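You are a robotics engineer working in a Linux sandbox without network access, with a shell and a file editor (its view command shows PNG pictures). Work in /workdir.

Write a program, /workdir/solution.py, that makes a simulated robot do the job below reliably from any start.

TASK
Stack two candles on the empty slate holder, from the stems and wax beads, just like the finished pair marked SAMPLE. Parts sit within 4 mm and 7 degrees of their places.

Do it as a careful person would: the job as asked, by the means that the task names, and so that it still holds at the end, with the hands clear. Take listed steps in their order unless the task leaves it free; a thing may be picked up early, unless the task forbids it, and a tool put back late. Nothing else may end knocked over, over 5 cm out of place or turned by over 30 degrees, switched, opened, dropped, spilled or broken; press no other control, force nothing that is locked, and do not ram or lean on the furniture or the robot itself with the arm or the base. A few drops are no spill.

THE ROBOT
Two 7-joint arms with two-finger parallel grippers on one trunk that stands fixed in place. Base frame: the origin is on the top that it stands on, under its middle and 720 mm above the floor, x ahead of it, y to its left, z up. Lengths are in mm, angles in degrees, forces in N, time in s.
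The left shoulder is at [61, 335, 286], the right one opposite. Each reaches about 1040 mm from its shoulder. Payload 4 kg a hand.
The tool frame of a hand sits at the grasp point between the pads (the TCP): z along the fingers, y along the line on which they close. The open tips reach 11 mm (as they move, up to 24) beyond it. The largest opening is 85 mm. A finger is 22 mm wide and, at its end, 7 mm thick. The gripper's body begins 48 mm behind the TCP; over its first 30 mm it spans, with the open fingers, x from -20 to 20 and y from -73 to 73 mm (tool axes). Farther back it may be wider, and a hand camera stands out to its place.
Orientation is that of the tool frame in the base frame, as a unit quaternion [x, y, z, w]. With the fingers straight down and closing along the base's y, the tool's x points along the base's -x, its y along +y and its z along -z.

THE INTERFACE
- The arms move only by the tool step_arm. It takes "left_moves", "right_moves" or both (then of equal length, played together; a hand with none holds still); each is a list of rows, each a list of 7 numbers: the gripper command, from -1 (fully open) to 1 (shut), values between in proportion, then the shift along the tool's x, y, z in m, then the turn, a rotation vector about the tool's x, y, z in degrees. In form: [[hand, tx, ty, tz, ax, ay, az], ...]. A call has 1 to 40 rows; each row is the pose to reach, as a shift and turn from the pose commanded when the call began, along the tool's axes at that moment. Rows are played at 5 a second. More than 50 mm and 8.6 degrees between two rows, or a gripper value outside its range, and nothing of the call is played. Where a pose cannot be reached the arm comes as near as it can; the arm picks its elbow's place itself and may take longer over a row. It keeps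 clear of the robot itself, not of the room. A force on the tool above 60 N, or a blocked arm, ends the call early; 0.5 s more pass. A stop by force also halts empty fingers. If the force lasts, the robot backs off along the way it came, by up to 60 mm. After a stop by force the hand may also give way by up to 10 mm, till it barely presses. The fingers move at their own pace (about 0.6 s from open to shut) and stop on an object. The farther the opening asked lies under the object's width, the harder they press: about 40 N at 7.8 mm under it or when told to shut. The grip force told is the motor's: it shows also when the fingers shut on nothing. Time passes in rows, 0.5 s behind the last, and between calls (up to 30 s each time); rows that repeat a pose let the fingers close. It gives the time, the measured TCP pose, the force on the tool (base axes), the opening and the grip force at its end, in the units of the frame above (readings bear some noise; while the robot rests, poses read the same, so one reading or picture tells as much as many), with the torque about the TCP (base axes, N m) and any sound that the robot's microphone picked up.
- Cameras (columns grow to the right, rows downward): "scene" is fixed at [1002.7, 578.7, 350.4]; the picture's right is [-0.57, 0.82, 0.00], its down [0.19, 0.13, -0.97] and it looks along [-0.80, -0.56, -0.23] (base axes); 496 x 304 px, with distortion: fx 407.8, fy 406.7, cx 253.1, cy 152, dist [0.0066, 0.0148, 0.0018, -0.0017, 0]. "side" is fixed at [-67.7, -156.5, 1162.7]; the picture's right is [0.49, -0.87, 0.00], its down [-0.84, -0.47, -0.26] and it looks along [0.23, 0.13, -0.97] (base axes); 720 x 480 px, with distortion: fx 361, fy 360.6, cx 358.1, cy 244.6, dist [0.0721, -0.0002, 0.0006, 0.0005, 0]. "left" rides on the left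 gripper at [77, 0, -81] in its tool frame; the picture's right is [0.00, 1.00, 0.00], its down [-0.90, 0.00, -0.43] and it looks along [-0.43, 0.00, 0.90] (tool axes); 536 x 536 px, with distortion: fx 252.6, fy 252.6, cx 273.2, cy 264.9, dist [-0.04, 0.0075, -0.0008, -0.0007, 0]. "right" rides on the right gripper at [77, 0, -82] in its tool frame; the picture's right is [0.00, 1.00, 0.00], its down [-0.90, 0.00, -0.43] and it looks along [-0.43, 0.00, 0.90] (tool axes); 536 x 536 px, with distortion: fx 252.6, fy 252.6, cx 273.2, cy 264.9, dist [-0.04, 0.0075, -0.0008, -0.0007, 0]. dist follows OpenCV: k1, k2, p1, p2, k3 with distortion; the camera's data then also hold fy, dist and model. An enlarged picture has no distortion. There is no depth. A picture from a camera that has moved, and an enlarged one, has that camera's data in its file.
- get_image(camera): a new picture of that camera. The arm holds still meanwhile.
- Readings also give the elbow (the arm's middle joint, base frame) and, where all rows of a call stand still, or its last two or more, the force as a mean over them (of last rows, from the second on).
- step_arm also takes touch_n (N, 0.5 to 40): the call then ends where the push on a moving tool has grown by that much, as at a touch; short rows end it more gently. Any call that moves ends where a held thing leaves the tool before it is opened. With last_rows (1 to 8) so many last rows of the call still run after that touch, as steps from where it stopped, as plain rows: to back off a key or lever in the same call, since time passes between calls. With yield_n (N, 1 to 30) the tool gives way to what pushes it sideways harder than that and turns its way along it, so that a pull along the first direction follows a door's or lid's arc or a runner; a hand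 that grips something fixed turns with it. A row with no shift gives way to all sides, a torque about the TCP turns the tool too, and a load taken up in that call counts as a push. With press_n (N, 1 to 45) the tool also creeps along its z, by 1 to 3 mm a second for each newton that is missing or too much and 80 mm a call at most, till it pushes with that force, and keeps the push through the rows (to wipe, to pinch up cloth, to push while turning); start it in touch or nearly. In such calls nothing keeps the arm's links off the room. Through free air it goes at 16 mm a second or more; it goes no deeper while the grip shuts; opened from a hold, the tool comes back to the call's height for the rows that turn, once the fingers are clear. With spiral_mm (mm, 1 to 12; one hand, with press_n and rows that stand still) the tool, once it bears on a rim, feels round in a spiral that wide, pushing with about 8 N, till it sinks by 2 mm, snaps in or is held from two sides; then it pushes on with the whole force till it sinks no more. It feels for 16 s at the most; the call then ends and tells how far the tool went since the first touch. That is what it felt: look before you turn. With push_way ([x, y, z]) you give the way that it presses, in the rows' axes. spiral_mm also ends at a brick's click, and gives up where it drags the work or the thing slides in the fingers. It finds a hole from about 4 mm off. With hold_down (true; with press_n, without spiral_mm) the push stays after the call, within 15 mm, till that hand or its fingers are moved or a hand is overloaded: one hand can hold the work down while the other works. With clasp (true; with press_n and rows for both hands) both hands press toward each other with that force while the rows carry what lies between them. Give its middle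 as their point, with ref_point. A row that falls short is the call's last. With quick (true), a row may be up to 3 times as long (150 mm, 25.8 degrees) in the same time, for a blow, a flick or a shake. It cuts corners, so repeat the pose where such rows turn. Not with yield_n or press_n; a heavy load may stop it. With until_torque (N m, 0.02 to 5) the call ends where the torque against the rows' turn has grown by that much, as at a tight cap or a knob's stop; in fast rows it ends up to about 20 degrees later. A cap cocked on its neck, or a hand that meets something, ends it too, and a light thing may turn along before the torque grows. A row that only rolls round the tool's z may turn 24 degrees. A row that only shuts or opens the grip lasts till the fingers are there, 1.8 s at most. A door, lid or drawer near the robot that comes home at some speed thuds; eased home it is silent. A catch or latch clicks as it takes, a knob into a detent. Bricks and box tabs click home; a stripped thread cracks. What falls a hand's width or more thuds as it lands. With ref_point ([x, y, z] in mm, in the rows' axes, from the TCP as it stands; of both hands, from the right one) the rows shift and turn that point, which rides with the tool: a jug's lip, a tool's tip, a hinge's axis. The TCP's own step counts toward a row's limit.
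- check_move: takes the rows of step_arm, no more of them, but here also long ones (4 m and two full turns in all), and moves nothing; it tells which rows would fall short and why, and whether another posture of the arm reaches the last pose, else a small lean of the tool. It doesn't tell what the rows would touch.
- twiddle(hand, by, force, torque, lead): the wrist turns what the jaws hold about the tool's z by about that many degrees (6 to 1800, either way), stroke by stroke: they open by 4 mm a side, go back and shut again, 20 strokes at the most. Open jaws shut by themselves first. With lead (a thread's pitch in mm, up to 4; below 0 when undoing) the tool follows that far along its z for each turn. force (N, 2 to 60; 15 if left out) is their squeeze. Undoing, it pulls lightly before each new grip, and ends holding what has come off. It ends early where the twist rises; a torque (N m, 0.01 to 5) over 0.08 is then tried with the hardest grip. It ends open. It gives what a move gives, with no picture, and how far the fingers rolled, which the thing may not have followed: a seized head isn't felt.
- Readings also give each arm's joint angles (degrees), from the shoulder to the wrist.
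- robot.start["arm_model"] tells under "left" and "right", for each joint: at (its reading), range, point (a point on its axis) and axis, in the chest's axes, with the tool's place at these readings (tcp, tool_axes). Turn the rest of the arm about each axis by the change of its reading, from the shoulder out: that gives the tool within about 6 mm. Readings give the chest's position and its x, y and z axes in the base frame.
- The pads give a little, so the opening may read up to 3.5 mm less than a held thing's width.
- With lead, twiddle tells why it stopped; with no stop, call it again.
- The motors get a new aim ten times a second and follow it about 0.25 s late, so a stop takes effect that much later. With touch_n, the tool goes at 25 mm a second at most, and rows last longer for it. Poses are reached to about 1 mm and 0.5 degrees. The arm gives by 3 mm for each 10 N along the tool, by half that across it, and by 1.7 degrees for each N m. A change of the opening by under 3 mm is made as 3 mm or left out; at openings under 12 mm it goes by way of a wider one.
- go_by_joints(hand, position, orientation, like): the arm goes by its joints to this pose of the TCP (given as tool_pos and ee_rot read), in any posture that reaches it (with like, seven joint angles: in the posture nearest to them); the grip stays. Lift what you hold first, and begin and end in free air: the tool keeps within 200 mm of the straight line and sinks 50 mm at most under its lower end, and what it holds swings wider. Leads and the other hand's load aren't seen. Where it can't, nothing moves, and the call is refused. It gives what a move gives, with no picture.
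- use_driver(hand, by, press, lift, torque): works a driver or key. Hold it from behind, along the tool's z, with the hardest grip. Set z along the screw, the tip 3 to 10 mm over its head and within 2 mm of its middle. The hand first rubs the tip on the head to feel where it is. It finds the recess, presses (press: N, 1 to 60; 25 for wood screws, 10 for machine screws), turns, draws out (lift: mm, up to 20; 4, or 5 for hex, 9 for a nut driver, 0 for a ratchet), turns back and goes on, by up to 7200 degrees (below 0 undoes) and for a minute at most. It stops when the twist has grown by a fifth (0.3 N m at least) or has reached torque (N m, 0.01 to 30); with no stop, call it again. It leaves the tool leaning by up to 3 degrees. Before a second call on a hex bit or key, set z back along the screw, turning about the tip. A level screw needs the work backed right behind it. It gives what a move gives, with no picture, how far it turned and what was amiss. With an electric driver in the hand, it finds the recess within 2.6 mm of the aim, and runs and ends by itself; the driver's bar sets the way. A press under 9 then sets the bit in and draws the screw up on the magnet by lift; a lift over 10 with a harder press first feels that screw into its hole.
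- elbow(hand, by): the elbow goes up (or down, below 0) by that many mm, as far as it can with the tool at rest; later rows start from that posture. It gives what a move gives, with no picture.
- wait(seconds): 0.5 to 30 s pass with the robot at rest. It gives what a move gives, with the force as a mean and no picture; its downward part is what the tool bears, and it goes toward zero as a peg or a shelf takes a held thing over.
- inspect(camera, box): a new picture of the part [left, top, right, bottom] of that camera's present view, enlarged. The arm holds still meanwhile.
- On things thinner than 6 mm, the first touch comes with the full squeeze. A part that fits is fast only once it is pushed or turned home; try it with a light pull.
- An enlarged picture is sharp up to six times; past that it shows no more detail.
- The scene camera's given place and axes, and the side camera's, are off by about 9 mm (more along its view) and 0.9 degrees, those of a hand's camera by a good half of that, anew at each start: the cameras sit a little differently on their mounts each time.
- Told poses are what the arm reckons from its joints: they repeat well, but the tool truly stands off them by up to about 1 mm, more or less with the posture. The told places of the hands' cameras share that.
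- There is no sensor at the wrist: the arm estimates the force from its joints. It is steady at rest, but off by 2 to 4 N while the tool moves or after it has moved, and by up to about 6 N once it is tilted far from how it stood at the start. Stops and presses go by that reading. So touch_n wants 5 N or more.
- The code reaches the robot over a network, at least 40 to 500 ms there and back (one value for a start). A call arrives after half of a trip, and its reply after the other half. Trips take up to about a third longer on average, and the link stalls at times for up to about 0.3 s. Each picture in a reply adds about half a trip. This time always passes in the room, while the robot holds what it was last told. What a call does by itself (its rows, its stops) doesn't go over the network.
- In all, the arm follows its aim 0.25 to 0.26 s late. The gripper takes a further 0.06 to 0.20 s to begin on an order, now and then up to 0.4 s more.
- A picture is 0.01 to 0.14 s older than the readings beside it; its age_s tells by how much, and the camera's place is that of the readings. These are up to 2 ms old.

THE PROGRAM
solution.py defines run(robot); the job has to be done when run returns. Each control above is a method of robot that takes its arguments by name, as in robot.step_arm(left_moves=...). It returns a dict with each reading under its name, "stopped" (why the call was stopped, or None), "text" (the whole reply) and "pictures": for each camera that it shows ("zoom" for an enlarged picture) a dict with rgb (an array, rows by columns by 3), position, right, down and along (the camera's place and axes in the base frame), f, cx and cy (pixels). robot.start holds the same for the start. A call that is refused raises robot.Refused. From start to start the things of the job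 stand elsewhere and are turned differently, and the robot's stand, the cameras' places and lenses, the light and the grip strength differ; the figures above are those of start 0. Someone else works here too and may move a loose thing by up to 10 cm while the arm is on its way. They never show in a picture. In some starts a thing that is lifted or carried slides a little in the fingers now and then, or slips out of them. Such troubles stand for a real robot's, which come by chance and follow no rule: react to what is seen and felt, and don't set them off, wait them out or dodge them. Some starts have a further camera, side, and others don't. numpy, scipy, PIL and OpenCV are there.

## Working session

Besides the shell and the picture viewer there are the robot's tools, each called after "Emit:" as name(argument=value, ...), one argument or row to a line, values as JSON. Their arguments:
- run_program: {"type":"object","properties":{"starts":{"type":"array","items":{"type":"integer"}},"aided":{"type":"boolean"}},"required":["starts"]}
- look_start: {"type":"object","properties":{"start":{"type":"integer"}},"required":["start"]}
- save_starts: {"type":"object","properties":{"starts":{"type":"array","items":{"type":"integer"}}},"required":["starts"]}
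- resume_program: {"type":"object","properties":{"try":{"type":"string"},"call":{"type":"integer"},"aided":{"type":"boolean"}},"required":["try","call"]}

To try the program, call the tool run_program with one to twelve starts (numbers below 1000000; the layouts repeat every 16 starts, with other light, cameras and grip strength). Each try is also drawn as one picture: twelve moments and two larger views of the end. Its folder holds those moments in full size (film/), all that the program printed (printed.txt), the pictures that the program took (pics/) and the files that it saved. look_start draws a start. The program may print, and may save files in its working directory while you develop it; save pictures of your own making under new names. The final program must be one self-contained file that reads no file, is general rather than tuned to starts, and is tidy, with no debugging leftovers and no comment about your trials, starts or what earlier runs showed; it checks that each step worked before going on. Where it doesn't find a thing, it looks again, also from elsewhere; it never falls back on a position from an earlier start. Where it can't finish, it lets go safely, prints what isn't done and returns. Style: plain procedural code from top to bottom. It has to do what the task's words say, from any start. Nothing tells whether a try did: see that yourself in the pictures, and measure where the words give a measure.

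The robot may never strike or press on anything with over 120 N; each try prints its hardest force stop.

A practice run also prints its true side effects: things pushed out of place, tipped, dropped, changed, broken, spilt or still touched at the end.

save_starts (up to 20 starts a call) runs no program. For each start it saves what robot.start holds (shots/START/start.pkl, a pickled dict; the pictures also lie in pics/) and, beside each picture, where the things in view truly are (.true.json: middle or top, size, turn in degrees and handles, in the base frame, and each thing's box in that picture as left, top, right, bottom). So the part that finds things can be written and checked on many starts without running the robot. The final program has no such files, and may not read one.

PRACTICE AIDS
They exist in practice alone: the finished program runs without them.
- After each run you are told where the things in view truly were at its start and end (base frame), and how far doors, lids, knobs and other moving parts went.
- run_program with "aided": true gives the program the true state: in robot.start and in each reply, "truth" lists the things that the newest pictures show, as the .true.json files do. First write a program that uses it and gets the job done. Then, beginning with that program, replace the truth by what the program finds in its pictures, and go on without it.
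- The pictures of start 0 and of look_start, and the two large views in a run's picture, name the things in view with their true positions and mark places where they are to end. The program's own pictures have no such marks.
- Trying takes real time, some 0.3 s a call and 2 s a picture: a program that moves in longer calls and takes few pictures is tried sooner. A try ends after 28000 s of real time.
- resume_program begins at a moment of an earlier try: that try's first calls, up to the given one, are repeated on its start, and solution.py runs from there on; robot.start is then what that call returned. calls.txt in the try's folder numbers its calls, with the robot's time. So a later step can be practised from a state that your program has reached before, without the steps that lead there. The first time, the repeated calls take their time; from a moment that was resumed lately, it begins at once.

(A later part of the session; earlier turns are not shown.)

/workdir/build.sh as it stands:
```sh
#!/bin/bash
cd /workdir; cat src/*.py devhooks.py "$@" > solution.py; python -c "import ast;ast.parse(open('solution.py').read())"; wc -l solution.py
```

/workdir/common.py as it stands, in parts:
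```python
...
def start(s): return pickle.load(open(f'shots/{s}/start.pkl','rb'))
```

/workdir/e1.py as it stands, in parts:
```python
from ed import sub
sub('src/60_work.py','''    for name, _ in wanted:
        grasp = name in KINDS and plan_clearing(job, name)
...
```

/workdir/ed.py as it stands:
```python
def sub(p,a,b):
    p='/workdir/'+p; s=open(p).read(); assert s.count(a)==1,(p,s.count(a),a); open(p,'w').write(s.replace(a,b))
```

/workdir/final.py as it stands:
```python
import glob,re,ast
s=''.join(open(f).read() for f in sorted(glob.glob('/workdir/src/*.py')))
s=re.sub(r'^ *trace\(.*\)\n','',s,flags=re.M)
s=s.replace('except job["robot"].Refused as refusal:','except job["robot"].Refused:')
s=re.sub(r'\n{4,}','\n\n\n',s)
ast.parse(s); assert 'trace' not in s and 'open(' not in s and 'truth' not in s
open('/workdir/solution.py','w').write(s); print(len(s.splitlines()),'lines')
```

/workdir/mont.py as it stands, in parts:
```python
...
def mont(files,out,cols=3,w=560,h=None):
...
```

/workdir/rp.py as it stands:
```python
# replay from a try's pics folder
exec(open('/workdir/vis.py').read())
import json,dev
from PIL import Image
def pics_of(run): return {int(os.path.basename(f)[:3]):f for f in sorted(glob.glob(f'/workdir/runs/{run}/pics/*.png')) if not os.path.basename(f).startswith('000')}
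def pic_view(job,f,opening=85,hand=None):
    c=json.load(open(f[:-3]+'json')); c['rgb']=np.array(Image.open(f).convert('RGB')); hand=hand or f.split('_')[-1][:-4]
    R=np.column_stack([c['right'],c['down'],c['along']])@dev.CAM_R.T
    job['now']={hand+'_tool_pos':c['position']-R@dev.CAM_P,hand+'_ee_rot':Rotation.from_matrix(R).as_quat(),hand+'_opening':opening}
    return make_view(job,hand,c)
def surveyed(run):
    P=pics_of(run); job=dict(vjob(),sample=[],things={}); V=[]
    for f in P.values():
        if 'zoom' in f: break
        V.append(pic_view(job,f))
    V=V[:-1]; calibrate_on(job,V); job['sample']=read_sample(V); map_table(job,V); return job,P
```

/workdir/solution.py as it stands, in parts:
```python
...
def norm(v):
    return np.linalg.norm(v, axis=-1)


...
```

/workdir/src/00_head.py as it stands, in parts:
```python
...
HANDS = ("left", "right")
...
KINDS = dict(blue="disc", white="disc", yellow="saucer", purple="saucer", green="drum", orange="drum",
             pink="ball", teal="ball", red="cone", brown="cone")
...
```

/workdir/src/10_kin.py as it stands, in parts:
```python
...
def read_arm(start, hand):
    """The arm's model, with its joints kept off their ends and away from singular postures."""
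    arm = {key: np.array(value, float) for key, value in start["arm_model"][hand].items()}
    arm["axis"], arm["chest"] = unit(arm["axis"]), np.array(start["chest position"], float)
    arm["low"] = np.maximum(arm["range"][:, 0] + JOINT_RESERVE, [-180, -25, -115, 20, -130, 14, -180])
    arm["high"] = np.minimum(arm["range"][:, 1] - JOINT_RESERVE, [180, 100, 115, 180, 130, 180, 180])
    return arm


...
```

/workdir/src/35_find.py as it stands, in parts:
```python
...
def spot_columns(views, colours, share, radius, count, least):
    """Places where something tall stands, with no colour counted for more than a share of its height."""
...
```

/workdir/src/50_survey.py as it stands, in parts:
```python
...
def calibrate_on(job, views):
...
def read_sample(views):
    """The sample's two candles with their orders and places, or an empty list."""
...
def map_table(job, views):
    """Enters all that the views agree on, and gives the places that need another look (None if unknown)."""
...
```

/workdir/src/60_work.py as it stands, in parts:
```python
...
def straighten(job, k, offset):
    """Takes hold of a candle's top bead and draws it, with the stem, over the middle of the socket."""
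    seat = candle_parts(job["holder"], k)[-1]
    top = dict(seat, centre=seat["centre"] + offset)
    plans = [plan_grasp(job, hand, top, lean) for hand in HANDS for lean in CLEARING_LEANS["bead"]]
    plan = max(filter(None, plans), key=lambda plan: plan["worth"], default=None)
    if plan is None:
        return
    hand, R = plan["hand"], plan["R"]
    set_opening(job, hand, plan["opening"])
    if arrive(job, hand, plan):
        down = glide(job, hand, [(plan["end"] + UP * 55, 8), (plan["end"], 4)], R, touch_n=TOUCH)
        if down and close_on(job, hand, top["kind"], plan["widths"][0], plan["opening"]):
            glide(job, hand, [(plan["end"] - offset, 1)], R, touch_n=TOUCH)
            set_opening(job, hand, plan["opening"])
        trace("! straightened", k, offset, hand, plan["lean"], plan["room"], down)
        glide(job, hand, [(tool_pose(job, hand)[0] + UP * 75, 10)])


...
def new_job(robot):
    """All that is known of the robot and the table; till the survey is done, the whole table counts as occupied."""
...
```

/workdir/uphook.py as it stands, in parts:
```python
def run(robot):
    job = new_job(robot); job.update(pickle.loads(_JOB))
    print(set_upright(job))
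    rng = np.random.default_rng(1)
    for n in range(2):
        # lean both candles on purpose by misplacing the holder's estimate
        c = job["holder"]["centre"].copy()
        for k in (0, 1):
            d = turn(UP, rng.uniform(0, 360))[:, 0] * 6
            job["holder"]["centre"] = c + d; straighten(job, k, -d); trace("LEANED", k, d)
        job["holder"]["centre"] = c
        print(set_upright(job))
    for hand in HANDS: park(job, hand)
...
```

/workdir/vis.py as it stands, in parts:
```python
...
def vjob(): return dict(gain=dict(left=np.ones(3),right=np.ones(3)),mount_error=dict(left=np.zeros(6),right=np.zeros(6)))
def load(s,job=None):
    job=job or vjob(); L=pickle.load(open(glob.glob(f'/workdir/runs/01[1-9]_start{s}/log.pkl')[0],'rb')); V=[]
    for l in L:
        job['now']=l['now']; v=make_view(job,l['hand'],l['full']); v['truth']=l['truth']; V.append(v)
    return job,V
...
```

```bash
cd /workdir && python - <<'E'
from ed import sub
import pickle,glob
st=pickle.load(open(glob.glob('shots/3/start.pkl')[0],'rb'))
sub('uphook.py','''    job = new_job(robot);''','''    robot.start["pictures"] = {h: robot.get_image(camera=h)["pictures"][h] for h in HANDS}
    robot.start.setdefault("arm_model", %r)
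    job = new_job(robot);'''%st['arm_model'])
E
./build.sh uphook.py
```

```text
1988 solution.py
```

Emit:
resume_program(
  try="044_start51",
  call=348,
  aided=true,
)

```text
start 51: the program ran to its end; ended at 1121 s after 100 calls; force stops 0; side effects: none; picture: runs/046_start51/film.png
truly, at the start (base frame, mm): slate holder middle [91.0, -90.0, 17.0], turned 61.0 degrees; wax stem middle [-180.0, -304.0, 79.0], turned 135.0 degrees; wax stem middle [304.0, 180.0, 79.0], turned 135.0 degrees; blue wax bead middle [457.0, 105.0, 8.0], turned 9.0 degrees; pink wax bead middle [-45.0, -360.0, 16.0], turned 140.0 degrees; yellow wax bead middle [-69.0, -161.0, 16.0], turned -43.0 degrees; green wax bead middle [170.0, 174.0, 11.0], turned -145.0 degrees; red wax bead middle [-134.0, -471.0, 13.0], turned -25.0 degrees; purple wax bead middle [12.0, -230.0, 16.0], turned 98.0 degrees; orange wax bead middle [214.0, 130.0, 17.0], turned 167.0 degrees; white wax bead middle [287.0, -20.0, 12.0], turned -15.0 degrees; teal wax bead middle [-163.0, -182.0, 14.0], turned 100.0 degrees; brown wax bead middle [255.0, 71.0, 19.0], turned -141.0 degrees; right bead board middle [276.0, 92.0, 15.0], turned 45.0 degrees
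truly, at the end (base frame, mm): slate holder middle [91.0, -90.0, 17.0], turned 61.0 degrees; blue wax bead middle [63.0, -140.0, 42.0], turned -35.0 degrees; pink wax bead middle [64.0, -140.0, 64.0], turned -41.0 degrees; yellow wax bead middle [64.0, -140.0, 88.0], turned -50.0 degrees; green wax bead middle [64.0, -139.0, 109.0], turned -86.0 degrees; red wax bead middle [64.0, -140.0, 133.0], turned -122.0 degrees; purple wax bead middle [120.0, -40.0, 44.0], turned -96.0 degrees; orange wax bead middle [120.0, -41.0, 65.0], turned 172.0 degrees; white wax bead middle [120.0, -41.0, 84.0], turned -61.0 degrees; teal wax bead middle [120.0, -41.0, 106.0], turned 46.0 degrees; brown wax bead middle [121.0, -41.0, 133.0], turned -168.0 degrees
True
True
True
```

```bash
cd /workdir && cut -c1-190 runs/046_start51/trace.txt
```

```text
[4|1|863]    top 0 right [-1.0, -0.8, -0.0] <[61.5, -140.9, 133.0] t1.6 err[-0.5, 0.1, -0.0] t0 1.00/1.00/1.00/1.00> [62.5, -140.1, 133.0]
[4|1|863]    top 1 right [-1.2, -2.6, -0.0] <[118.1, -41.5, 133.0] t0.7 err[-0.9, 0.5, -0.0] t0 1.00/0.97/0.93/0.67> [119.3, -39.0, 133.0]
[7|2|876]    top 0 right [-0.5, -1.2, -0.0] <[62.7, -141.2, 133.0] t0.7 err[0.7, -0.2, -0.0] t0 1.00/1.00/1.00/0.89> [63.2, -140.0, 133.0]
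[7|2|876]    top 1 right [-1.3, -2.6, -0.0] <[119.0, -41.6, 133.0] t0.5 err[0.0, 0.4, -0.0] t0 1.00/0.94/0.89/0.71> [120.3, -39.0, 133.0]
[10|3|882]    top 0 right [-0.1, -0.6, -0.0] <[61.7, -140.6, 133.0] t1.0 err[-0.3, 0.4, -0.0] t0 1.00/1.00/1.00/0.86> [61.8, -140.0, 133.0]
[10|3|882]    top 1 right [-0.5, -2.4, -0.0] <[118.2, -41.3, 133.0] t0.4 err[-0.8, 0.7, -0.0] t0 1.00/1.00/1.00/0.91> [118.7, -39.0, 133.0]
[16|3|894] ! straightened 1 [-1.2, -2.6, 0.0] right 32 0.6 True
[21|4|912]    top 0 right [-0.9, -1.0, -0.0] <[61.8, -141.0, 133.0] t1.6 err[-0.2, -0.0, -0.0] t0 1.00/1.00/1.00/0.99> [62.6, -140.0, 133.0]
[21|4|912]    top 1 right [-0.9, -0.6, -0.0] <[118.5, -39.5, 133.0] t0.8 err[-0.5, 0.5, -0.0] t0 1.00/0.89/0.96/0.69> [119.4, -38.8, 133.0]
[24|5|926]    top 0 right [-0.4, -0.9, -0.0] <[62.8, -140.8, 133.0] t0.9 err[0.8, 0.2, -0.0] t0 1.00/0.96/0.86/0.89> [63.2, -139.9, 133.0]
[24|5|926]    top 1 right [-1.3, 0.3, -0.0] <[119.9, -39.1, 133.0] t1.3 err[0.9, 0.9, -0.0] t0 1.00/0.94/0.96/0.72> [121.1, -39.4, 133.0]
[27|6|930]    top 0 right [-0.4, -0.3, -0.0] <[61.6, -140.7, 133.0] t1.3 err[-0.4, 0.3, -0.0] t0 1.00/0.99/1.00/0.87> [62.0, -140.4, 133.0]
[27|6|930]    top 1 right [-0.5, 0.0, -0.0] <[118.5, -39.3, 133.0] t1.0 err[-0.5, 0.7, -0.0] t0 1.00/1.00/1.00/0.81> [119.0, -39.4, 133.0]
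[34|6|945] ! straightened 0 [6.0, 0.4, -0.0] right 32 0.6 True
[35|6|948] LEANED 0 [-6.0, -0.4, 0.0]
[42|6|963] ! straightened 1 [-5.7, 1.8, -0.0] right 15 0.6 True
[43|6|965] LEANED 1 [5.7, -1.8, 0.0]
[46|7|978]    top 0 right [0.1, -0.5, -0.0] <[62.6, -140.4, 133.0] t1.2 err[-0.4, 0.6, -0.0] t0 1.00/1.00/1.00/0.98> [62.6, -139.9, 133.0]
[46|7|978]    top 1 right [-0.2, -1.3, -0.0] <[119.2, -40.1, 133.0] t1.2 err[-0.8, 0.9, -0.0] t0 1.00/0.93/0.96/0.69> [119.4, -38.8, 133.0]
[49|8|991]    top 0 right [0.5, -0.7, -0.0] <[63.9, -140.7, 133.0] t0.5 err[0.9, 0.3, -0.0] t0 1.00/1.00/1.00/0.87> [63.4, -140.0, 133.0]
[49|8|991]    top 1 right [-0.3, -1.1, -0.0] <[120.3, -40.2, 133.0] t0.9 err[0.3, 0.8, -0.0] t0 1.00/0.96/0.79/0.70> [120.5, -39.1, 133.0]
[52|9|996]    top 0 right [1.0, 0.1, -0.0] <[63.1, -140.1, 133.0] t0.8 err[0.1, 0.9, -0.0] t0 1.00/0.99/0.93/0.86> [62.1, -140.2, 133.0]
[52|9|996]    top 1 right [0.5, -0.9, -0.0] <[119.7, -40.1, 133.0] t1.0 err[-0.3, 0.9, -0.0] t0 1.00/1.00/1.00/0.90> [119.2, -39.2, 133.0]
[58|9|1009] ! straightened 0 [-3.7, -4.7, -0.0] right 32 0.6 True
[59|9|1012] LEANED 0 [3.7, 4.7, 0.0]
[66|9|1028] ! straightened 1 [-5.7, 1.9, -0.0] right 0 0.6 True
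[67|9|1031] LEANED 1 [5.7, -1.9, 0.0]
[71|10|1045]    top 0 right [1.8, 2.2, -0.0] <[64.2, -138.2, 133.0] t1.0 err[-0.8, -0.2, -0.0] t0 1.00/1.00/1.00/0.99> [62.4, -140.4, 133.0]
[71|10|1045]    top 1 right [0.8, -1.2, -0.0] <[120.0, -40.5, 133.0] t0.9 err[-1.0, 0.5, -0.0] t0 1.00/0.93/0.93/0.67> [119.2, -39.3, 133.0]
[75|11|1061]    top 0 right [1.7, 1.7, -0.0] <[65.6, -138.1, 133.0] t0.4 err[0.6, -0.1, -0.0] t0 1.00/1.00/0.96/0.88> [63.9, -139.8, 133.0]
[75|11|1061]    top 1 right [0.1, -1.5, -0.0] <[121.1, -40.4, 133.0] t1.1 err[0.1, 0.6, -0.0] t0 1.00/0.96/0.89/0.71> [120.9, -38.8, 133.0]
[78|12|1065]    top 0 right [2.6, 2.9, -0.0] <[64.8, -137.5, 133.0] t0.7 err[-0.2, 0.5, -0.0] t0 1.00/0.97/1.00/0.85> [62.3, -140.3, 133.0]
[78|12|1065]    top 1 right [1.2, -0.8, -0.0] <[120.6, -40.1, 133.0] t0.9 err[-0.4, 0.9, -0.0] t0 1.00/1.00/1.00/0.89> [119.3, -39.3, 133.0]
[84|12|1077] ! straightened 0 [1.8, 2.2, 0.0] right 32 0.6 True
[89|13|1095]    top 0 right [0.6, 0.4, -0.0] <[62.9, -139.8, 133.0] t1.4 err[-1.1, 0.2, -0.0] t0 1.00/1.00/1.00/0.99> [62.3, -140.1, 133.0]
[89|13|1095]    top 1 right [0.7, -1.4, -0.0] <[119.8, -40.4, 133.0] t0.9 err[-1.2, 0.6, -0.0] t0 1.00/0.88/1.00/0.68> [119.0, -39.0, 133.0]
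[92|14|1109]    top 0 right [1.5, 1.1, -0.0] <[63.9, -139.5, 133.0] t1.0 err[-0.1, 0.5, -0.0] t0 1.00/0.96/0.96/0.90> [62.4, -140.6, 133.0]
[92|14|1109]    top 1 right [2.9, -1.6, -0.0] <[120.6, -40.2, 133.0] t0.8 err[-0.4, 0.8, -0.0] t0 1.00/0.96/0.82/0.73> [117.7, -38.6, 133.0]
[95|15|1114]    top 0 right [1.1, 1.2, -0.0] <[63.2, -139.3, 133.0] t1.2 err[-0.8, 0.7, -0.0] t0 1.00/1.00/0.93/0.87> [62.0, -140.5, 133.0]
[95|15|1114]    top 1 right [0.9, -0.8, -0.0] <[120.0, -40.3, 133.0] t1.6 err[-1.0, 0.7, -0.0] t0 1.00/0.96/1.00/0.81> [119.0, -39.5, 133.0]
```

```bash
cd /workdir && python - <<'E'
from ed import sub
sub('src/60_work.py','plan["end"] - offset, 1)','plan["end"] - 1.3 * offset, 1)')
sub('src/60_work.py','''draws it, with the stem, over the middle of the socket."""''','''draws it a little past the socket's middle, as the stack settles back."""''')
E
python final.py && cp solution.py final_v2.py
cat > off.py <<'E'
# usage: off.py hx hy yaw x y x y ...  -> distance of each point from the nearest socket axis
import sys,numpy as np
for a in sys.argv[1:]:
    v=np.array(a.split(),float); S=v[:2]+np.outer([-58,58],[np.cos(np.radians(v[2])),np.sin(np.radians(v[2]))])
    print(np.round([np.linalg.norm(S-p,axis=1).min() for p in v[3:].reshape(-1,2)],1))
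E
```

```text
1909 lines
```

Emit:
run_program(
  starts=[54,55,56,57,58,59],
)

```text
start 54: the program ran to its end; ended at 902 s after 367 calls; force stops 0; side effects: none; picture: runs/047_start54/film.png
truly, at the start (base frame, mm): slate holder middle [132.0, -136.0, 17.0], turned 36.0 degrees; wax stem middle [-180.0, -304.0, 79.0], turned 135.0 degrees; wax stem middle [295.0, 166.0, 79.0], turned 136.0 degrees; blue wax bead middle [417.0, 199.0, 8.0], turned 177.0 degrees; pink wax bead middle [-127.0, -478.0, 14.0], turned 97.0 degrees; yellow wax bead middle [-69.0, -214.0, 16.0], turned -83.0 degrees; green wax bead middle [146.0, 54.0, 17.0], turned 20.0 degrees; red wax bead middle [-102.0, -418.0, 16.0], turned -133.0 degrees; purple wax bead middle [-4.0, -247.0, 16.0], turned 135.0 degrees; orange wax bead middle [187.0, 160.0, 11.0], turned -75.0 degrees; white wax bead middle [258.0, -43.0, 14.0], turned 66.0 degrees; teal wax bead middle [-273.0, -316.0, 14.0], turned 113.0 degrees; brown wax bead middle [287.0, 79.0, 19.0], turned -87.0 degrees; right bead board middle [269.0, 78.0, 15.0], turned 46.0 degrees
truly, at the end (base frame, mm): slate holder middle [132.0, -136.0, 17.0], turned 36.0 degrees; wax stem middle [85.0, -171.0, 89.0], turned 87.0 degrees; wax stem middle [179.0, -103.0, 89.0], turned -83.0 degrees; blue wax bead middle [85.0, -171.0, 42.0], turned -40.0 degrees; pink wax bead middle [85.0, -171.0, 64.0], turned 8.0 degrees; yellow wax bead middle [85.0, -170.0, 88.0], turned 142.0 degrees; green wax bead middle [85.0, -171.0, 109.0], turned 50.0 degrees; red wax bead middle [83.0, -171.0, 133.0], turned 122.0 degrees; purple wax bead middle [179.0, -103.0, 44.0], turned 97.0 degrees; orange wax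 bead middle [180.0, -103.0, 65.0], turned -135.0 degrees; white wax bead middle [179.0, -102.0, 84.0], turned 81.0 degrees; teal wax bead middle [180.0, -103.0, 106.0], turned 144.0 degrees; brown wax bead middle [179.0, -103.0, 133.0], turned -132.0 degrees
The sample shows, from the bottom up: [['blue', 'pink', 'yellow', 'green', 'red'], ['purple', 'orange', 'white', 'teal', 'brown']]
Both candles are stacked and stand upright.

start 55: the program ran to its end; ended at 795 s after 314 calls; force stops 0; side effects: none; picture: runs/047_start55/film.png
truly, at the start (base frame, mm): slate holder middle [129.0, -143.0, 17.0], turned 46.0 degrees; wax stem middle [-180.0, -304.0, 79.0], turned 135.0 degrees; wax stem middle [293.0, 170.0, 79.0], turned 134.0 degrees; blue wax bead middle [382.0, 224.0, 8.0], turned 59.0 degrees; pink wax bead middle [-83.0, -341.0, 20.0], turned 75.0 degrees; yellow wax bead middle [-67.0, -158.0, 16.0], turned -52.0 degrees; green wax bead middle [138.0, 79.0, 15.0], turned 111.0 degrees; red wax bead middle [-199.0, -411.0, 13.0], turned -135.0 degrees; purple wax bead middle [-4.0, -247.0, 16.0], turned 135.0 degrees; orange wax bead middle [178.0, 125.0, 14.0], turned -119.0 degrees; white wax bead middle [236.0, -23.0, 14.0], turned 160.0 degrees; teal wax bead middle [-226.0, -206.0, 14.0], turned 56.0 degrees; brown wax bead middle [324.0, 52.0, 19.0], turned -89.0 degrees; right bead board middle [263.0, 83.0, 15.0], turned 44.0 degrees
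truly, at the end (base frame, mm): slate holder middle [129.0, -143.0, 17.0], turned 46.0 degrees; wax stem middle [169.0, -101.0, 89.0], turned 77.0 degrees; wax stem middle [89.0, -185.0, 89.0], turned 140.0 degrees; blue wax bead middle [89.0, -186.0, 42.0], turned -159.0 degrees; pink wax bead middle [89.0, -185.0, 64.0], turned 31.0 degrees; yellow wax bead middle [89.0, -186.0, 88.0], turned -75.0 degrees; green wax bead middle [89.0, -185.0, 109.0], turned 121.0 degrees; red wax bead middle [90.0, -185.0, 133.0], turned 172.0 degrees; purple wax bead middle [169.0, -102.0, 44.0], turned 90.0 degrees; orange wax bead middle [169.0, -102.0, 65.0], turned -163.0 degrees; white wax bead middle [169.0, -101.0, 84.0], turned 161.0 degrees; teal wax bead middle [169.0, -101.0, 106.0], turned 33.0 degrees; brown wax bead middle [169.0, -101.0, 133.0], turned -112.0 degrees
The sample shows, from the bottom up: [['blue', 'pink', 'yellow', 'green', 'red'], ['purple', 'orange', 'white', 'teal', 'brown']]
Both candles are stacked and stand upright.

start 56: the program ran to its end; ended at 1134 s after 430 calls; force stops 0; side effects: none; picture: runs/047_start56/film.png
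truly, at the start (base frame, mm): slate holder middle [190.0, -47.0, 17.0], turned -145.0 degrees; wax stem middle [-109.0, -233.0, 79.0], turned 135.0 degrees; wax stem middle [375.0, 250.0, 79.0], turned 135.0 degrees; blue wax bead middle [543.0, 205.0, 8.0], turned -134.0 degrees; pink wax bead middle [-5.0, -207.0, 20.0], turned -130.0 degrees; yellow wax bead middle [-133.0, -279.0, 13.0], turned -122.0 degrees; green wax bead middle [192.0, 90.0, 11.0], turned -127.0 degrees; red wax bead middle [-103.0, -361.0, 13.0], turned 70.0 degrees; purple wax bead middle [73.0, -193.0, 16.0], turned -93.0 degrees; orange wax bead middle [204.0, 214.0, 11.0], turned 57.0 degrees; white wax bead middle [382.0, 140.0, 14.0], turned 179.0 degrees; teal wax bead middle [-81.0, -201.0, 20.0], turned -152.0 degrees; brown wax bead middle [414.0, 273.0, 17.0], turned -53.0 degrees; right bead board middle [346.0, 163.0, 15.0], turned 45.0 degrees
truly, at the end (base frame, mm): slate holder middle [190.0, -47.0, 17.0], turned -145.0 degrees; wax stem middle [142.0, -81.0, 89.0], turned 66.0 degrees; wax stem middle [237.0, -14.0, 89.0], turned 118.0 degrees; blue wax bead middle [142.0, -81.0, 42.0], turned 150.0 degrees; pink wax bead middle [143.0, -81.0, 64.0], turned 163.0 degrees; yellow wax bead middle [142.0, -81.0, 88.0], turned 150.0 degrees; green wax bead middle [142.0, -82.0, 109.0], turned -117.0 degrees; red wax bead middle [142.0, -81.0, 133.0], turned -35.0 degrees; purple wax bead middle [238.0, -14.0, 44.0], turned -167.0 degrees; orange wax bead middle [237.0, -13.0, 65.0], turned 79.0 degrees; white wax bead middle [238.0, -14.0, 84.0], turned -130.0 degrees; teal wax bead middle [236.0, -13.0, 106.0], turned 51.0 degrees; brown wax bead middle [237.0,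 -14.0, 133.0], turned -82.0 degrees
The sample shows, from the bottom up: [['blue', 'pink', 'yellow', 'green', 'red'], ['purple', 'orange', 'white', 'teal', 'brown']]
Both candles are stacked and stand upright.

start 57: the program ran to its end; ended at 753 s after 311 calls; force stops 0; side effects: none; picture: runs/047_start57/film.png
truly, at the start (base frame, mm): slate holder middle [166.0, -84.0, 17.0], turned -67.0 degrees; wax stem middle [-109.0, -233.0, 79.0], turned 135.0 degrees; wax stem middle [344.0, 209.0, 79.0], turned 144.0 degrees; blue wax bead middle [415.0, 191.0, 14.0], turned -71.0 degrees; pink wax bead middle [-68.0, -375.0, 14.0], turned 90.0 degrees; yellow wax bead middle [-25.0, -109.0, 16.0], turned -147.0 degrees; green wax bead middle [249.0, 238.0, 11.0], turned 7.0 degrees; red wax bead middle [-9.0, -234.0, 19.0], turned 112.0 degrees; purple wax bead middle [66.0, -177.0, 16.0], turned 135.0 degrees; orange wax bead middle [181.0, 174.0, 11.0], turned 165.0 degrees; white wax bead middle [328.0, 43.0, 14.0], turned -126.0 degrees; teal wax bead middle [-176.0, -199.0, 14.0], turned 112.0 degrees; brown wax bead middle [271.0, 90.0, 19.0], turned -105.0 degrees; right bead board middle [329.0, 118.0, 15.0], turned 54.0 degrees
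truly, at the end (base frame, mm): slate holder middle [166.0, -84.0, 17.0], turned -67.0 degrees; wax stem middle [188.0, -137.0, 89.0], turned 88.0 degrees; wax stem middle [143.0, -31.0, 89.0], turned 130.0 degrees; blue wax bead middle [188.0, -137.0, 42.0], turned -80.0 degrees; pink wax bead middle [187.0, -137.0, 64.0], turned 149.0 degrees; yellow wax bead middle [188.0, -137.0, 88.0], turned -57.0 degrees; green wax bead middle [188.0, -138.0, 109.0], turned 59.0 degrees; red wax bead middle [189.0, -138.0, 133.0], turned 53.0 degrees; purple wax bead middle [143.0, -30.0, 44.0], turned 81.0 degrees; orange wax bead middle [143.0, -31.0, 65.0], turned -157.0 degrees; white wax bead middle [144.0, -30.0, 84.0], turned -141.0 degrees; teal wax bead middle [143.0, -30.0, 106.0], turned 60.0 degrees; brown wax bead middle [144.0, -31.0, 133.0], turned -89.0 degrees
The sample shows, from the bottom up: [['blue', 'pink', 'yellow', 'green', 'red'], ['purple', 'orange', 'white', 'teal', 'brown']]
Both candles are stacked and stand upright.

start 58: the program ran to its end; ended at 780 s after 315 calls; force stops 0; side effects: none; picture: runs/047_start58/film.png
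truly, at the start (base frame, mm): slate holder middle [183.0, -11.0, 17.0], turned 51.0 degrees; wax stem middle [-109.0, -233.0, 79.0], turned 135.0 degrees; wax stem middle [383.0, 250.0, 79.0], turned 133.0 degrees; blue wax bead middle [466.0, 292.0, 8.0], turned -112.0 degrees; pink wax bead middle [-104.0, -353.0, 14.0], turned 60.0 degrees; yellow wax bead middle [47.0, -117.0, 16.0], turned 151.0 degrees; green wax bead middle [216.0, 244.0, 11.0], turned -114.0 degrees; red wax bead middle [-13.0, -272.0, 19.0], turned 134.0 degrees; purple wax bead middle [131.0, -186.0, 12.0], turned -51.0 degrees; orange wax bead middle [187.0, 146.0, 11.0], turned 52.0 degrees; white wax bead middle [342.0, 55.0, 14.0], turned -157.0 degrees; teal wax bead middle [-155.0, -205.0, 14.0], turned 21.0 degrees; brown wax bead middle [412.0, 116.0, 19.0], turned 48.0 degrees; right bead board middle [353.0, 163.0, 15.0], turned 43.0 degrees
truly, at the end (base frame, mm): slate holder middle [183.0, -11.0, 17.0], turned 51.0 degrees; wax stem middle [146.0, -56.0, 89.0], turned 78.0 degrees; wax stem middle [219.0, 33.0, 89.0], turned 99.0 degrees; blue wax bead middle [146.0, -57.0, 42.0], turned -164.0 degrees; pink wax bead middle [146.0, -56.0, 64.0], turned -45.0 degrees; yellow wax bead middle [145.0, -56.0, 88.0], turned 140.0 degrees; green wax bead middle [146.0, -57.0, 109.0], turned -70.0 degrees; red wax bead middle [147.0, -55.0, 133.0], turned -131.0 degrees; purple wax bead middle [219.0, 33.0, 44.0], turned -82.0 degrees; orange wax bead middle [219.0, 33.0, 65.0], turned 74.0 degrees; white wax bead middle [220.0, 33.0, 84.0], turned -136.0 degrees; teal wax bead middle [219.0, 32.0, 106.0], turned -92.0 degrees; brown wax bead middle [219.0, 34.0, 133.0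], turned 104.0 degrees
The sample shows, from the bottom up: [['blue', 'pink', 'yellow', 'green', 'red'], ['purple', 'orange', 'white', 'teal', 'brown']]
Both candles are stacked and stand upright.

start 59: the program ran to its end; ended at 1191 s after 454 calls; force stops 0; side effects: none; picture: runs/047_start59/film.png
truly, at the start (base frame, mm): slate holder middle [159.0, -116.0, 17.0], turned -64.0 degrees; wax stem middle [-180.0, -304.0, 79.0], turned 135.0 degrees; wax stem middle [304.0, 180.0, 79.0], turned 135.0 degrees; blue wax bead middle [467.0, 161.0, 8.0], turned 66.0 degrees; pink wax bead middle [-30.0, -270.0, 20.0], turned 66.0 degrees; yellow wax bead middle [-93.0, -179.0, 16.0], turned 68.0 degrees; green wax bead middle [113.0, 128.0, 11.0], turned 130.0 degrees; red wax bead middle [-6.0, -389.0, 13.0], turned 1.0 degrees; purple wax bead middle [-122.0, -283.0, 16.0], turned 42.0 degrees; orange wax bead middle [96.0, 50.0, 11.0], turned -36.0 degrees; white wax bead middle [269.0, 132.0, 14.0], turned 68.0 degrees; teal wax bead middle [-283.0, -325.0, 14.0], turned 8.0 degrees; brown wax bead middle [238.0, 10.0, 19.0], turned -44.0 degrees; right bead board middle [276.0, 92.0, 15.0], turned 45.0 degrees
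truly, at the end (base frame, mm): slate holder middle [159.0, -116.0, 17.0], turned -64.0 degrees; wax stem middle [185.0, -167.0, 89.0], turned 50.0 degrees; wax stem middle [133.0, -64.0, 89.0], turned -70.0 degrees; blue wax bead middle [184.0, -168.0, 42.0], turned 170.0 degrees; pink wax bead middle [185.0, -168.0, 64.0], turned 102.0 degrees; yellow wax bead middle [185.0, -167.0, 88.0], turned 72.0 degrees; green wax bead middle [185.0, -167.0, 109.0], turned -171.0 degrees; red wax bead middle [186.0, -166.0, 133.0], turned -25.0 degrees; purple wax bead middle [133.0, -65.0, 44.0], turned 5.0 degrees; orange wax bead middle [134.0, -64.0, 65.0], turned -28.0 degrees; white wax bead middle [134.0, -64.0, 84.0], turned 57.0 degrees; teal wax bead middle [134.0, -65.0, 106.0], turned -60.0 degrees; brown wax bead middle [132.0, -64.0, 133.0], turned -37.0 degrees
truly, parts that move: brown carton right bottom flap turns from 90 (shut) to 0 (open) degrees: -0 at the start, -0 to -0 on the way, -0 at the end; brown carton back bottom flap turns from 90 (shut) to 0 (open) degrees: 0 at the start, 0 to 0 on the way, 0 at the end
The sample shows, from the bottom up: [['blue', 'pink', 'yellow', 'green', 'red'], ['purple', 'orange', 'white', 'teal', 'brown']]
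Both candles are stacked and stand upright.
```

```bash
cd /workdir && python off.py "132 -136 36 83 -171 85 -171 180 -103 179 -103" "129 -143 46 90 -185 89 -186 169 -102 169 -101" "190 -47 -145 142 -82 142 -81 236 -13 238 -14" "166 -84 -67 187 -137 189 -138 144 -30 143 -31" "183 -11 51 145 -56 147 -55 219 32 220 33" "159 -116 -64 186 -166 185 -167 132 -64 134 -65"; for s in 54 55 56 57 58 59; do echo $s $(ls runs/047_start$s/pics/*zoom.png | wc -l); done
```

```text
[2.3 0.9 1.5 1.1]
[1.3 1.3 0.8 0.4]
[1.8 0.9 1.7 0.6]
[1.7 0.7 0.9 0.5]
[1.5 1.2 2.1 1.2]
[2.6 1.3 1.6 1.2]
54 26
55 26
56 29
57 26
58 26
59 39
```

Emit:
run_program(
  starts=[60,61,62,63,67,68],
)

```text
start 60: the program ran to its end; ended at 787 s after 344 calls; force stops 0; side effects: none; picture: runs/048_start60/film.png
truly, at the start (base frame, mm): slate holder middle [36.0, -158.0, 17.0], turned -128.0 degrees; wax stem middle [-250.0, -375.0, 79.0], turned 135.0 degrees; wax stem middle [258.0, 111.0, 79.0], turned 137.0 degrees; blue wax bead middle [322.0, 81.0, 14.0], turned -16.0 degrees; pink wax bead middle [-208.0, -546.0, 14.0], turned -26.0 degrees; yellow wax bead middle [-180.0, -235.0, 13.0], turned -99.0 degrees; green wax bead middle [160.0, 143.0, 11.0], turned -163.0 degrees; red wax bead middle [-165.0, -399.0, 19.0], turned -44.0 degrees; purple wax bead middle [-75.0, -318.0, 16.0], turned 135.0 degrees; orange wax bead middle [78.0, 106.0, 11.0], turned -46.0 degrees; white wax bead middle [153.0, -9.0, 14.0], turned 49.0 degrees; teal wax bead middle [-317.0, -410.0, 14.0], turned 38.0 degrees; brown wax bead middle [199.0, -51.0, 19.0], turned -32.0 degrees; right bead board middle [234.0, 22.0, 15.0], turned 47.0 degrees
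truly, at the end (base frame, mm): slate holder middle [36.0, -158.0, 17.0], turned -128.0 degrees; wax stem middle [71.0, -113.0, 89.0], turned 135.0 degrees; wax stem middle [1.0, -204.0, 89.0], turned -75.0 degrees; blue wax bead middle [1.0, -204.0, 42.0], turned 141.0 degrees; pink wax bead middle [1.0, -204.0, 64.0], turned 13.0 degrees; yellow wax bead middle [1.0, -205.0, 88.0], turned 96.0 degrees; green wax bead middle [1.0, -205.0, 109.0], turned -82.0 degrees; red wax bead middle [1.0, -205.0, 133.0], turned -95.0 degrees; purple wax bead middle [70.0, -113.0, 44.0], turned -9.0 degrees; orange wax bead middle [71.0, -113.0, 65.0], turned -38.0 degrees; white wax bead middle [71.0, -113.0, 84.0], turned 63.0 degrees; teal wax bead middle [72.0, -113.0, 106.0], turned 0.0 degrees; brown wax bead middle [72.0, -113.0, 133.0], turned -26.0 degrees
The sample shows, from the bottom up: [['blue', 'pink', 'yellow', 'green', 'red'], ['purple', 'orange', 'white', 'teal', 'brown']]
Both candles are stacked and stand upright.

start 61: the program ran to its end; ended at 235 s after 64 calls; force stops 0; side effects: none; picture: runs/048_start61/film.png
truly, at the start (base frame, mm): slate holder middle [132.0, -100.0, 17.0], turned 93.0 degrees; wax stem middle [-180.0, -304.0, 79.0], turned 135.0 degrees; wax stem middle [304.0, 180.0, 79.0], turned 135.0 degrees; blue wax bead middle [479.0, 118.0, 8.0], turned 71.0 degrees; pink wax bead middle [-201.0, -410.0, 14.0], turned 2.0 degrees; yellow wax bead middle [-80.0, -135.0, 13.0], turned -139.0 degrees; green wax bead middle [147.0, 87.0, 15.0], turned -76.0 degrees; red wax bead middle [-126.0, -465.0, 13.0], turned 31.0 degrees; purple wax bead middle [-4.0, -200.0, 16.0], turned -103.0 degrees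; orange wax bead middle [226.0, 192.0, 11.0], turned -103.0 degrees; white wax bead middle [246.0, 96.0, 14.0], turned 50.0 degrees; teal wax bead middle [-232.0, -200.0, 14.0], turned -6.0 degrees; brown wax bead middle [308.0, 42.0, 19.0], turned -50.0 degrees; right bead board middle [276.0, 92.0, 15.0], turned 45.0 degrees
truly, at the end (base frame, mm): slate holder middle [132.0, -100.0, 17.0], turned 93.0 degrees; wax stem middle [-180.0, -304.0, 79.0], turned 135.0 degrees; wax stem middle [304.0, 180.0, 79.0], turned 135.0 degrees; blue wax bead middle [479.0, 118.0, 8.0], turned 71.0 degrees; pink wax bead middle [-201.0, -410.0, 14.0], turned 2.0 degrees; yellow wax bead middle [-80.0, -135.0, 13.0], turned -139.0 degrees; green wax bead middle [147.0, 87.0, 15.0], turned -76.0 degrees; red wax bead middle [-126.0, -465.0, 13.0], turned 31.0 degrees; purple wax bead middle [-4.0, -200.0, 16.0], turned -103.0 degrees; orange wax bead middle [226.0, 192.0, 11.0], turned -103.0 degrees; white wax bead middle [246.0, 96.0, 14.0], turned 50.0 degrees; teal wax bead middle [-232.0, -200.0, 14.0], turned -6.0 degrees; brown wax bead middle [308.0, 42.0, 19.0], turned -50.0 degrees
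Not done: the sample could not be read or the empty holder was not found.

start 62: the program ran to its end; ended at 824 s after 333 calls; force stops 0; side effects: none; picture: runs/048_start62/film.png
truly, at the start (base frame, mm): slate holder middle [28.0, -176.0, 17.0], turned 41.0 degrees; wax stem middle [-250.0, -375.0, 79.0], turned 135.0 degrees; wax stem middle [233.0, 109.0, 79.0], turned 135.0 degrees; blue wax bead middle [377.0, 45.0, 8.0], turned -106.0 degrees; pink wax bead middle [-84.0, -462.0, 14.0], turned -179.0 degrees; yellow wax bead middle [-162.0, -221.0, 13.0], turned -69.0 degrees; green wax bead middle [157.0, 103.0, 14.0], turned -49.0 degrees; red wax bead middle [-248.0, -493.0, 13.0], turned -61.0 degrees; purple wax bead middle [-74.0, -353.0, 16.0], turned -82.0 degrees; orange wax bead middle [96.0, 86.0, 11.0], turned -25.0 degrees; white wax bead middle [189.0, -119.0, 12.0], turned 83.0 degrees; teal wax bead middle [-308.0, -295.0, 14.0], turned -100.0 degrees; brown wax bead middle [228.0, 28.0, 19.0], turned 167.0 degrees; right bead board middle [205.0, 21.0, 15.0], turned 45.0 degrees
truly, at the end (base frame, mm): slate holder middle [28.0, -176.0, 17.0], turned 41.0 degrees; wax stem middle [-16.0, -214.0, 89.0], turned 170.0 degrees; wax stem middle [72.0, -139.0, 89.0], turned -126.0 degrees; blue wax bead middle [-16.0, -214.0, 42.0], turned 4.0 degrees; pink wax bead middle [-15.0, -214.0, 64.0], turned 115.0 degrees; yellow wax bead middle [-16.0, -214.0, 88.0], turned 95.0 degrees; green wax bead middle [-16.0, -214.0, 109.0], turned 61.0 degrees; red wax bead middle [-16.0, -214.0, 133.0], turned -84.0 degrees; purple wax bead middle [72.0, -138.0, 44.0], turned -171.0 degrees; orange wax bead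 middle [72.0, -139.0, 65.0], turned 20.0 degrees; white wax bead middle [71.0, -139.0, 84.0], turned 105.0 degrees; teal wax bead middle [72.0, -138.0, 106.0], turned -174.0 degrees; brown wax bead middle [73.0, -139.0, 133.0], turned -164.0 degrees
The sample shows, from the bottom up: [['blue', 'pink', 'yellow', 'green', 'red'], ['purple', 'orange', 'white', 'teal', 'brown']]
Both candles are stacked and stand upright.

start 63: the program ran to its end; ended at 893 s after 388 calls; force stops 0; side effects: none; picture: runs/048_start63/film.png
truly, at the start (base frame, mm): slate holder middle [127.0, -95.0, 17.0], turned 47.0 degrees; wax stem middle [-180.0, -304.0, 79.0], turned 135.0 degrees; wax stem middle [308.0, 215.0, 79.0], turned 136.0 degrees; blue wax bead middle [397.0, 55.0, 8.0], turned 77.0 degrees; pink wax bead middle [-86.0, -483.0, 14.0], turned 2.0 degrees; yellow wax bead middle [-91.0, -150.0, 13.0], turned -35.0 degrees; green wax bead middle [193.0, 134.0, 17.0], turned -118.0 degrees; red wax bead middle [-152.0, -421.0, 13.0], turned 49.0 degrees; purple wax bead middle [10.0, -219.0, 16.0], turned 135.0 degrees; orange wax bead middle [103.0, 37.0, 11.0], turned 134.0 degrees; white wax bead middle [254.0, 39.0, 14.0], turned 136.0 degrees; teal wax bead middle [-191.0, -201.0, 14.0], turned -157.0 degrees; brown wax bead middle [291.0, 95.0, 19.0], turned 42.0 degrees; right bead board middle [281.0, 127.0, 15.0], turned 46.0 degrees
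truly, at the end (base frame, mm): slate holder middle [127.0, -95.0, 17.0], turned 47.0 degrees; wax stem middle [166.0, -53.0, 89.0], turned 78.0 degrees; wax stem middle [88.0, -138.0, 89.0], turned 134.0 degrees; blue wax bead middle [87.0, -137.0, 42.0], turned 31.0 degrees; pink wax bead middle [88.0, -139.0, 64.0], turned -96.0 degrees; yellow wax bead middle [88.0, -139.0, 88.0], turned -32.0 degrees; green wax bead middle [87.0, -138.0, 109.0], turned -80.0 degrees; red wax bead middle [87.0, -138.0, 133.0], turned -50.0 degrees; purple wax bead middle [166.0, -53.0, 44.0], turned -46.0 degrees; orange wax bead middle [167.0, -53.0, 65.0], turned 129.0 degrees; white wax bead middle [167.0, -53.0, 84.0], turned 142.0 degrees; teal wax bead middle [166.0, -52.0, 106.0], turned 153.0 degrees; brown wax bead middle [166.0, -53.0, 133.0], turned 56.0 degrees
The sample shows, from the bottom up: [['blue', 'pink', 'yellow', 'green', 'red'], ['purple', 'orange', 'white', 'teal', 'brown']]
Both candles are stacked and stand upright.

start 67: the program ran to its end; ended at 900 s after 324 calls; force stops 0; side effects: none; picture: runs/048_start67/film.png
truly, at the start (base frame, mm): slate holder middle [91.0, -90.0, 17.0], turned 61.0 degrees; wax stem middle [-180.0, -304.0, 79.0], turned 135.0 degrees; wax stem middle [304.0, 180.0, 79.0], turned 135.0 degrees; blue wax bead middle [457.0, 105.0, 8.0], turned 9.0 degrees; pink wax bead middle [-45.0, -360.0, 16.0], turned 140.0 degrees; yellow wax bead middle [-69.0, -161.0, 16.0], turned -43.0 degrees; green wax bead middle [170.0, 174.0, 11.0], turned -145.0 degrees; red wax bead middle [-134.0, -471.0, 13.0], turned -25.0 degrees; purple wax bead middle [12.0, -230.0, 16.0], turned 98.0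 degrees; orange wax bead middle [214.0, 130.0, 17.0], turned 167.0 degrees; white wax bead middle [287.0, -20.0, 12.0], turned -15.0 degrees; teal wax bead middle [-163.0, -182.0, 14.0], turned 100.0 degrees; brown wax bead middle [255.0, 71.0, 19.0], turned -141.0 degrees; right bead board middle [276.0, 92.0, 15.0], turned 45.0 degrees
truly, at the end (base frame, mm): slate holder middle [91.0, -90.0, 17.0], turned 61.0 degrees; wax stem middle [119.0, -40.0, 89.0], turned 90.0 degrees; wax stem middle [63.0, -141.0, 89.0], turned -64.0 degrees; blue wax bead middle [62.0, -140.0, 42.0], turned -36.0 degrees; pink wax bead middle [63.0, -141.0, 64.0], turned -41.0 degrees; yellow wax bead middle [63.0, -142.0, 88.0], turned -50.0 degrees; green wax bead middle [63.0, -141.0, 109.0], turned -77.0 degrees; red wax bead middle [63.0, -141.0, 133.0], turned -123.0 degrees; purple wax bead middle [120.0, -40.0, 44.0], turned -95.0 degrees; orange wax bead middle [119.0, -40.0, 65.0], turned 174.0 degrees; white wax bead middle [119.0, -40.0, 84.0], turned -53.0 degrees; teal wax bead middle [119.0, -40.0, 106.0], turned 47.0 degrees; brown wax bead middle [120.0, -40.0, 133.0], turned -149.0 degrees
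truly, parts that move: brown carton right bottom flap turns from 90 (shut) to 0 (open) degrees: -0 at the start, -0 to -0 on the way, -0 at the end
The sample shows, from the bottom up: [['blue', 'pink', 'yellow', 'green', 'red'], ['purple', 'orange', 'white', 'teal', 'brown']]
Both candles are stacked and stand upright.

start 68: the program ran to its end; ended at 865 s after 337 calls; force stops 0; side effects: none; picture: runs/048_start68/film.png
truly, at the start (base frame, mm): slate holder middle [184.0, -42.0, 17.0], turned 46.0 degrees; wax stem middle [-109.0, -233.0, 79.0], turned 135.0 degrees; wax stem middle [368.0, 248.0, 79.0], turned 133.0 degrees; blue wax bead middle [476.0, 237.0, 8.0], turned 23.0 degrees; pink wax bead middle [-13.0, -229.0, 20.0], turned 179.0 degrees; yellow wax bead middle [33.0, -97.0, 16.0], turned 141.0 degrees; green wax bead middle [278.0, 279.0, 11.0], turned 68.0 degrees; red wax bead middle [-72.0, -318.0, 19.0], turned 118.0 degrees; purple wax bead middle [94.0, -211.0, 14.0], turned 130.0 degrees; orange wax bead middle [210.0, 147.0, 17.0], turned -100.0 degrees; white wax bead middle [319.0, 31.0, 13.0], turned -65.0 degrees; teal wax bead middle [-190.0, -205.0, 14.0], turned -34.0 degrees; brown wax bead middle [406.0, 289.0, 15.0], turned -32.0 degrees; right bead board middle [337.0, 161.0, 15.0], turned 43.0 degrees
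truly, at the end (base frame, mm): slate holder middle [184.0, -42.0, 17.0], turned 46.0 degrees; wax stem middle [144.0, -84.0, 89.0], turned 76.0 degrees; wax stem middle [224.0, -1.0, 89.0], turned 114.0 degrees; blue wax bead middle [143.0, -85.0, 42.0], turned -23.0 degrees; pink wax bead middle [143.0, -85.0, 64.0], turned 103.0 degrees; yellow wax bead middle [143.0, -84.0, 88.0], turned 148.0 degrees; green wax bead middle [144.0, -84.0, 109.0], turned 92.0 degrees; red wax bead middle [143.0, -84.0, 133.0], turned -145.0 degrees; purple wax bead middle [225.0, -1.0, 44.0], turned 93.0 degrees; orange wax bead middle [225.0, -2.0, 65.0], turned -69.0 degrees; white wax bead middle [224.0, -1.0, 84.0], turned -95.0 degrees; teal wax bead middle [224.0, -1.0, 106.0], turned -79.0 degrees; brown wax bead middle [224.0, -2.0, 133.0], turned -55.0 degrees
The sample shows, from the bottom up: [['blue', 'pink', 'yellow', 'green', 'red'], ['purple', 'orange', 'white', 'teal', 'brown']]
Both candles are stacked and stand upright.
```

```bash
cd /workdir; cat > t42.py <<'E'
exec(open('/workdir/rp.py').read())
P=pics_of('048_start61'); job=dict(vjob(),sample=[],things={}); V=[pic_view(job,f) for f in P.values()]
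print(len(V),job['gain'])
for n in (12,len(V)):
    calibrate_on(job,V[:n]); job['sample']=read_sample(V[:n]); d=map_table(job,V[:n]); print(job['mount_error'],job['sample'],job['holder'] and job['holder']['centre'],d)
    print(spot_columns(V[:n], [name for name in KINDS if name != "white"], 0.22, 12, 5, 0.05))
F=list(P.values()); mont([F[i] for i in (3,5,6,8,12,13,14,15)],'v/a.png',4,400)
E
python t42.py
```

```text
18 {'left': array([0.94, 0.95, 0.95]), 'right': array([0.94, 0.97, 0.95])}
{'left': array([ 0.92, -2.55,  5.91, -0.18, -0.23, -0.21]), 'right': array([ 2.39,  1.54, -5.24,  0.19, -0.23,  0.38])} [{'worth': np.float64(3.6551627749827023), 'weakest': np.float64(0.028771703131496906), 'order': ['brown', 'purple', 'orange', 'white', 'teal'], 'place': array([-91.03, 128.99])}, {'worth': np.float64(4.168166569817115), 'weakest': np.float64(0.24973896145820618), 'order': ['blue', 'pink', 'yellow', 'green', 'red'], 'place': array([-220.99,   94.3 ])}] [ 131.53 -100.93   -1.01] []
[array([-205.,   90.]), array([-95., 135.]), array([-195. , -407.5]), array([642.5, 485. ]), array([-265. ,   97.5])]
{'left': array([ 0.95, -2.86,  6.15, -0.22, -0.24, -0.19]), 'right': array([ 2.28,  1.5 , -5.04,  0.18, -0.21,  0.39])} [{'worth': np.float64(3.831418306538328), 'weakest': np.float64(0.0), 'order': ['orange', 'white', 'teal', 'brown', 'purple'], 'place': array([-141.96,  168.78])}, {'worth': np.float64(4.1235099975035014), 'weakest': np.float64(0.2407199814915657), 'order': ['blue', 'pink', 'yellow', 'green', 'red'], 'place': array([-218.6 ,   93.38])}] [ 131.5  -100.95   -0.78] []
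[array([-202.5,   92.5]), array([-95. , 137.5]), array([-262.5,   95. ]), array([-152.5,  155. ]), array([-195. , -407.5])]
```

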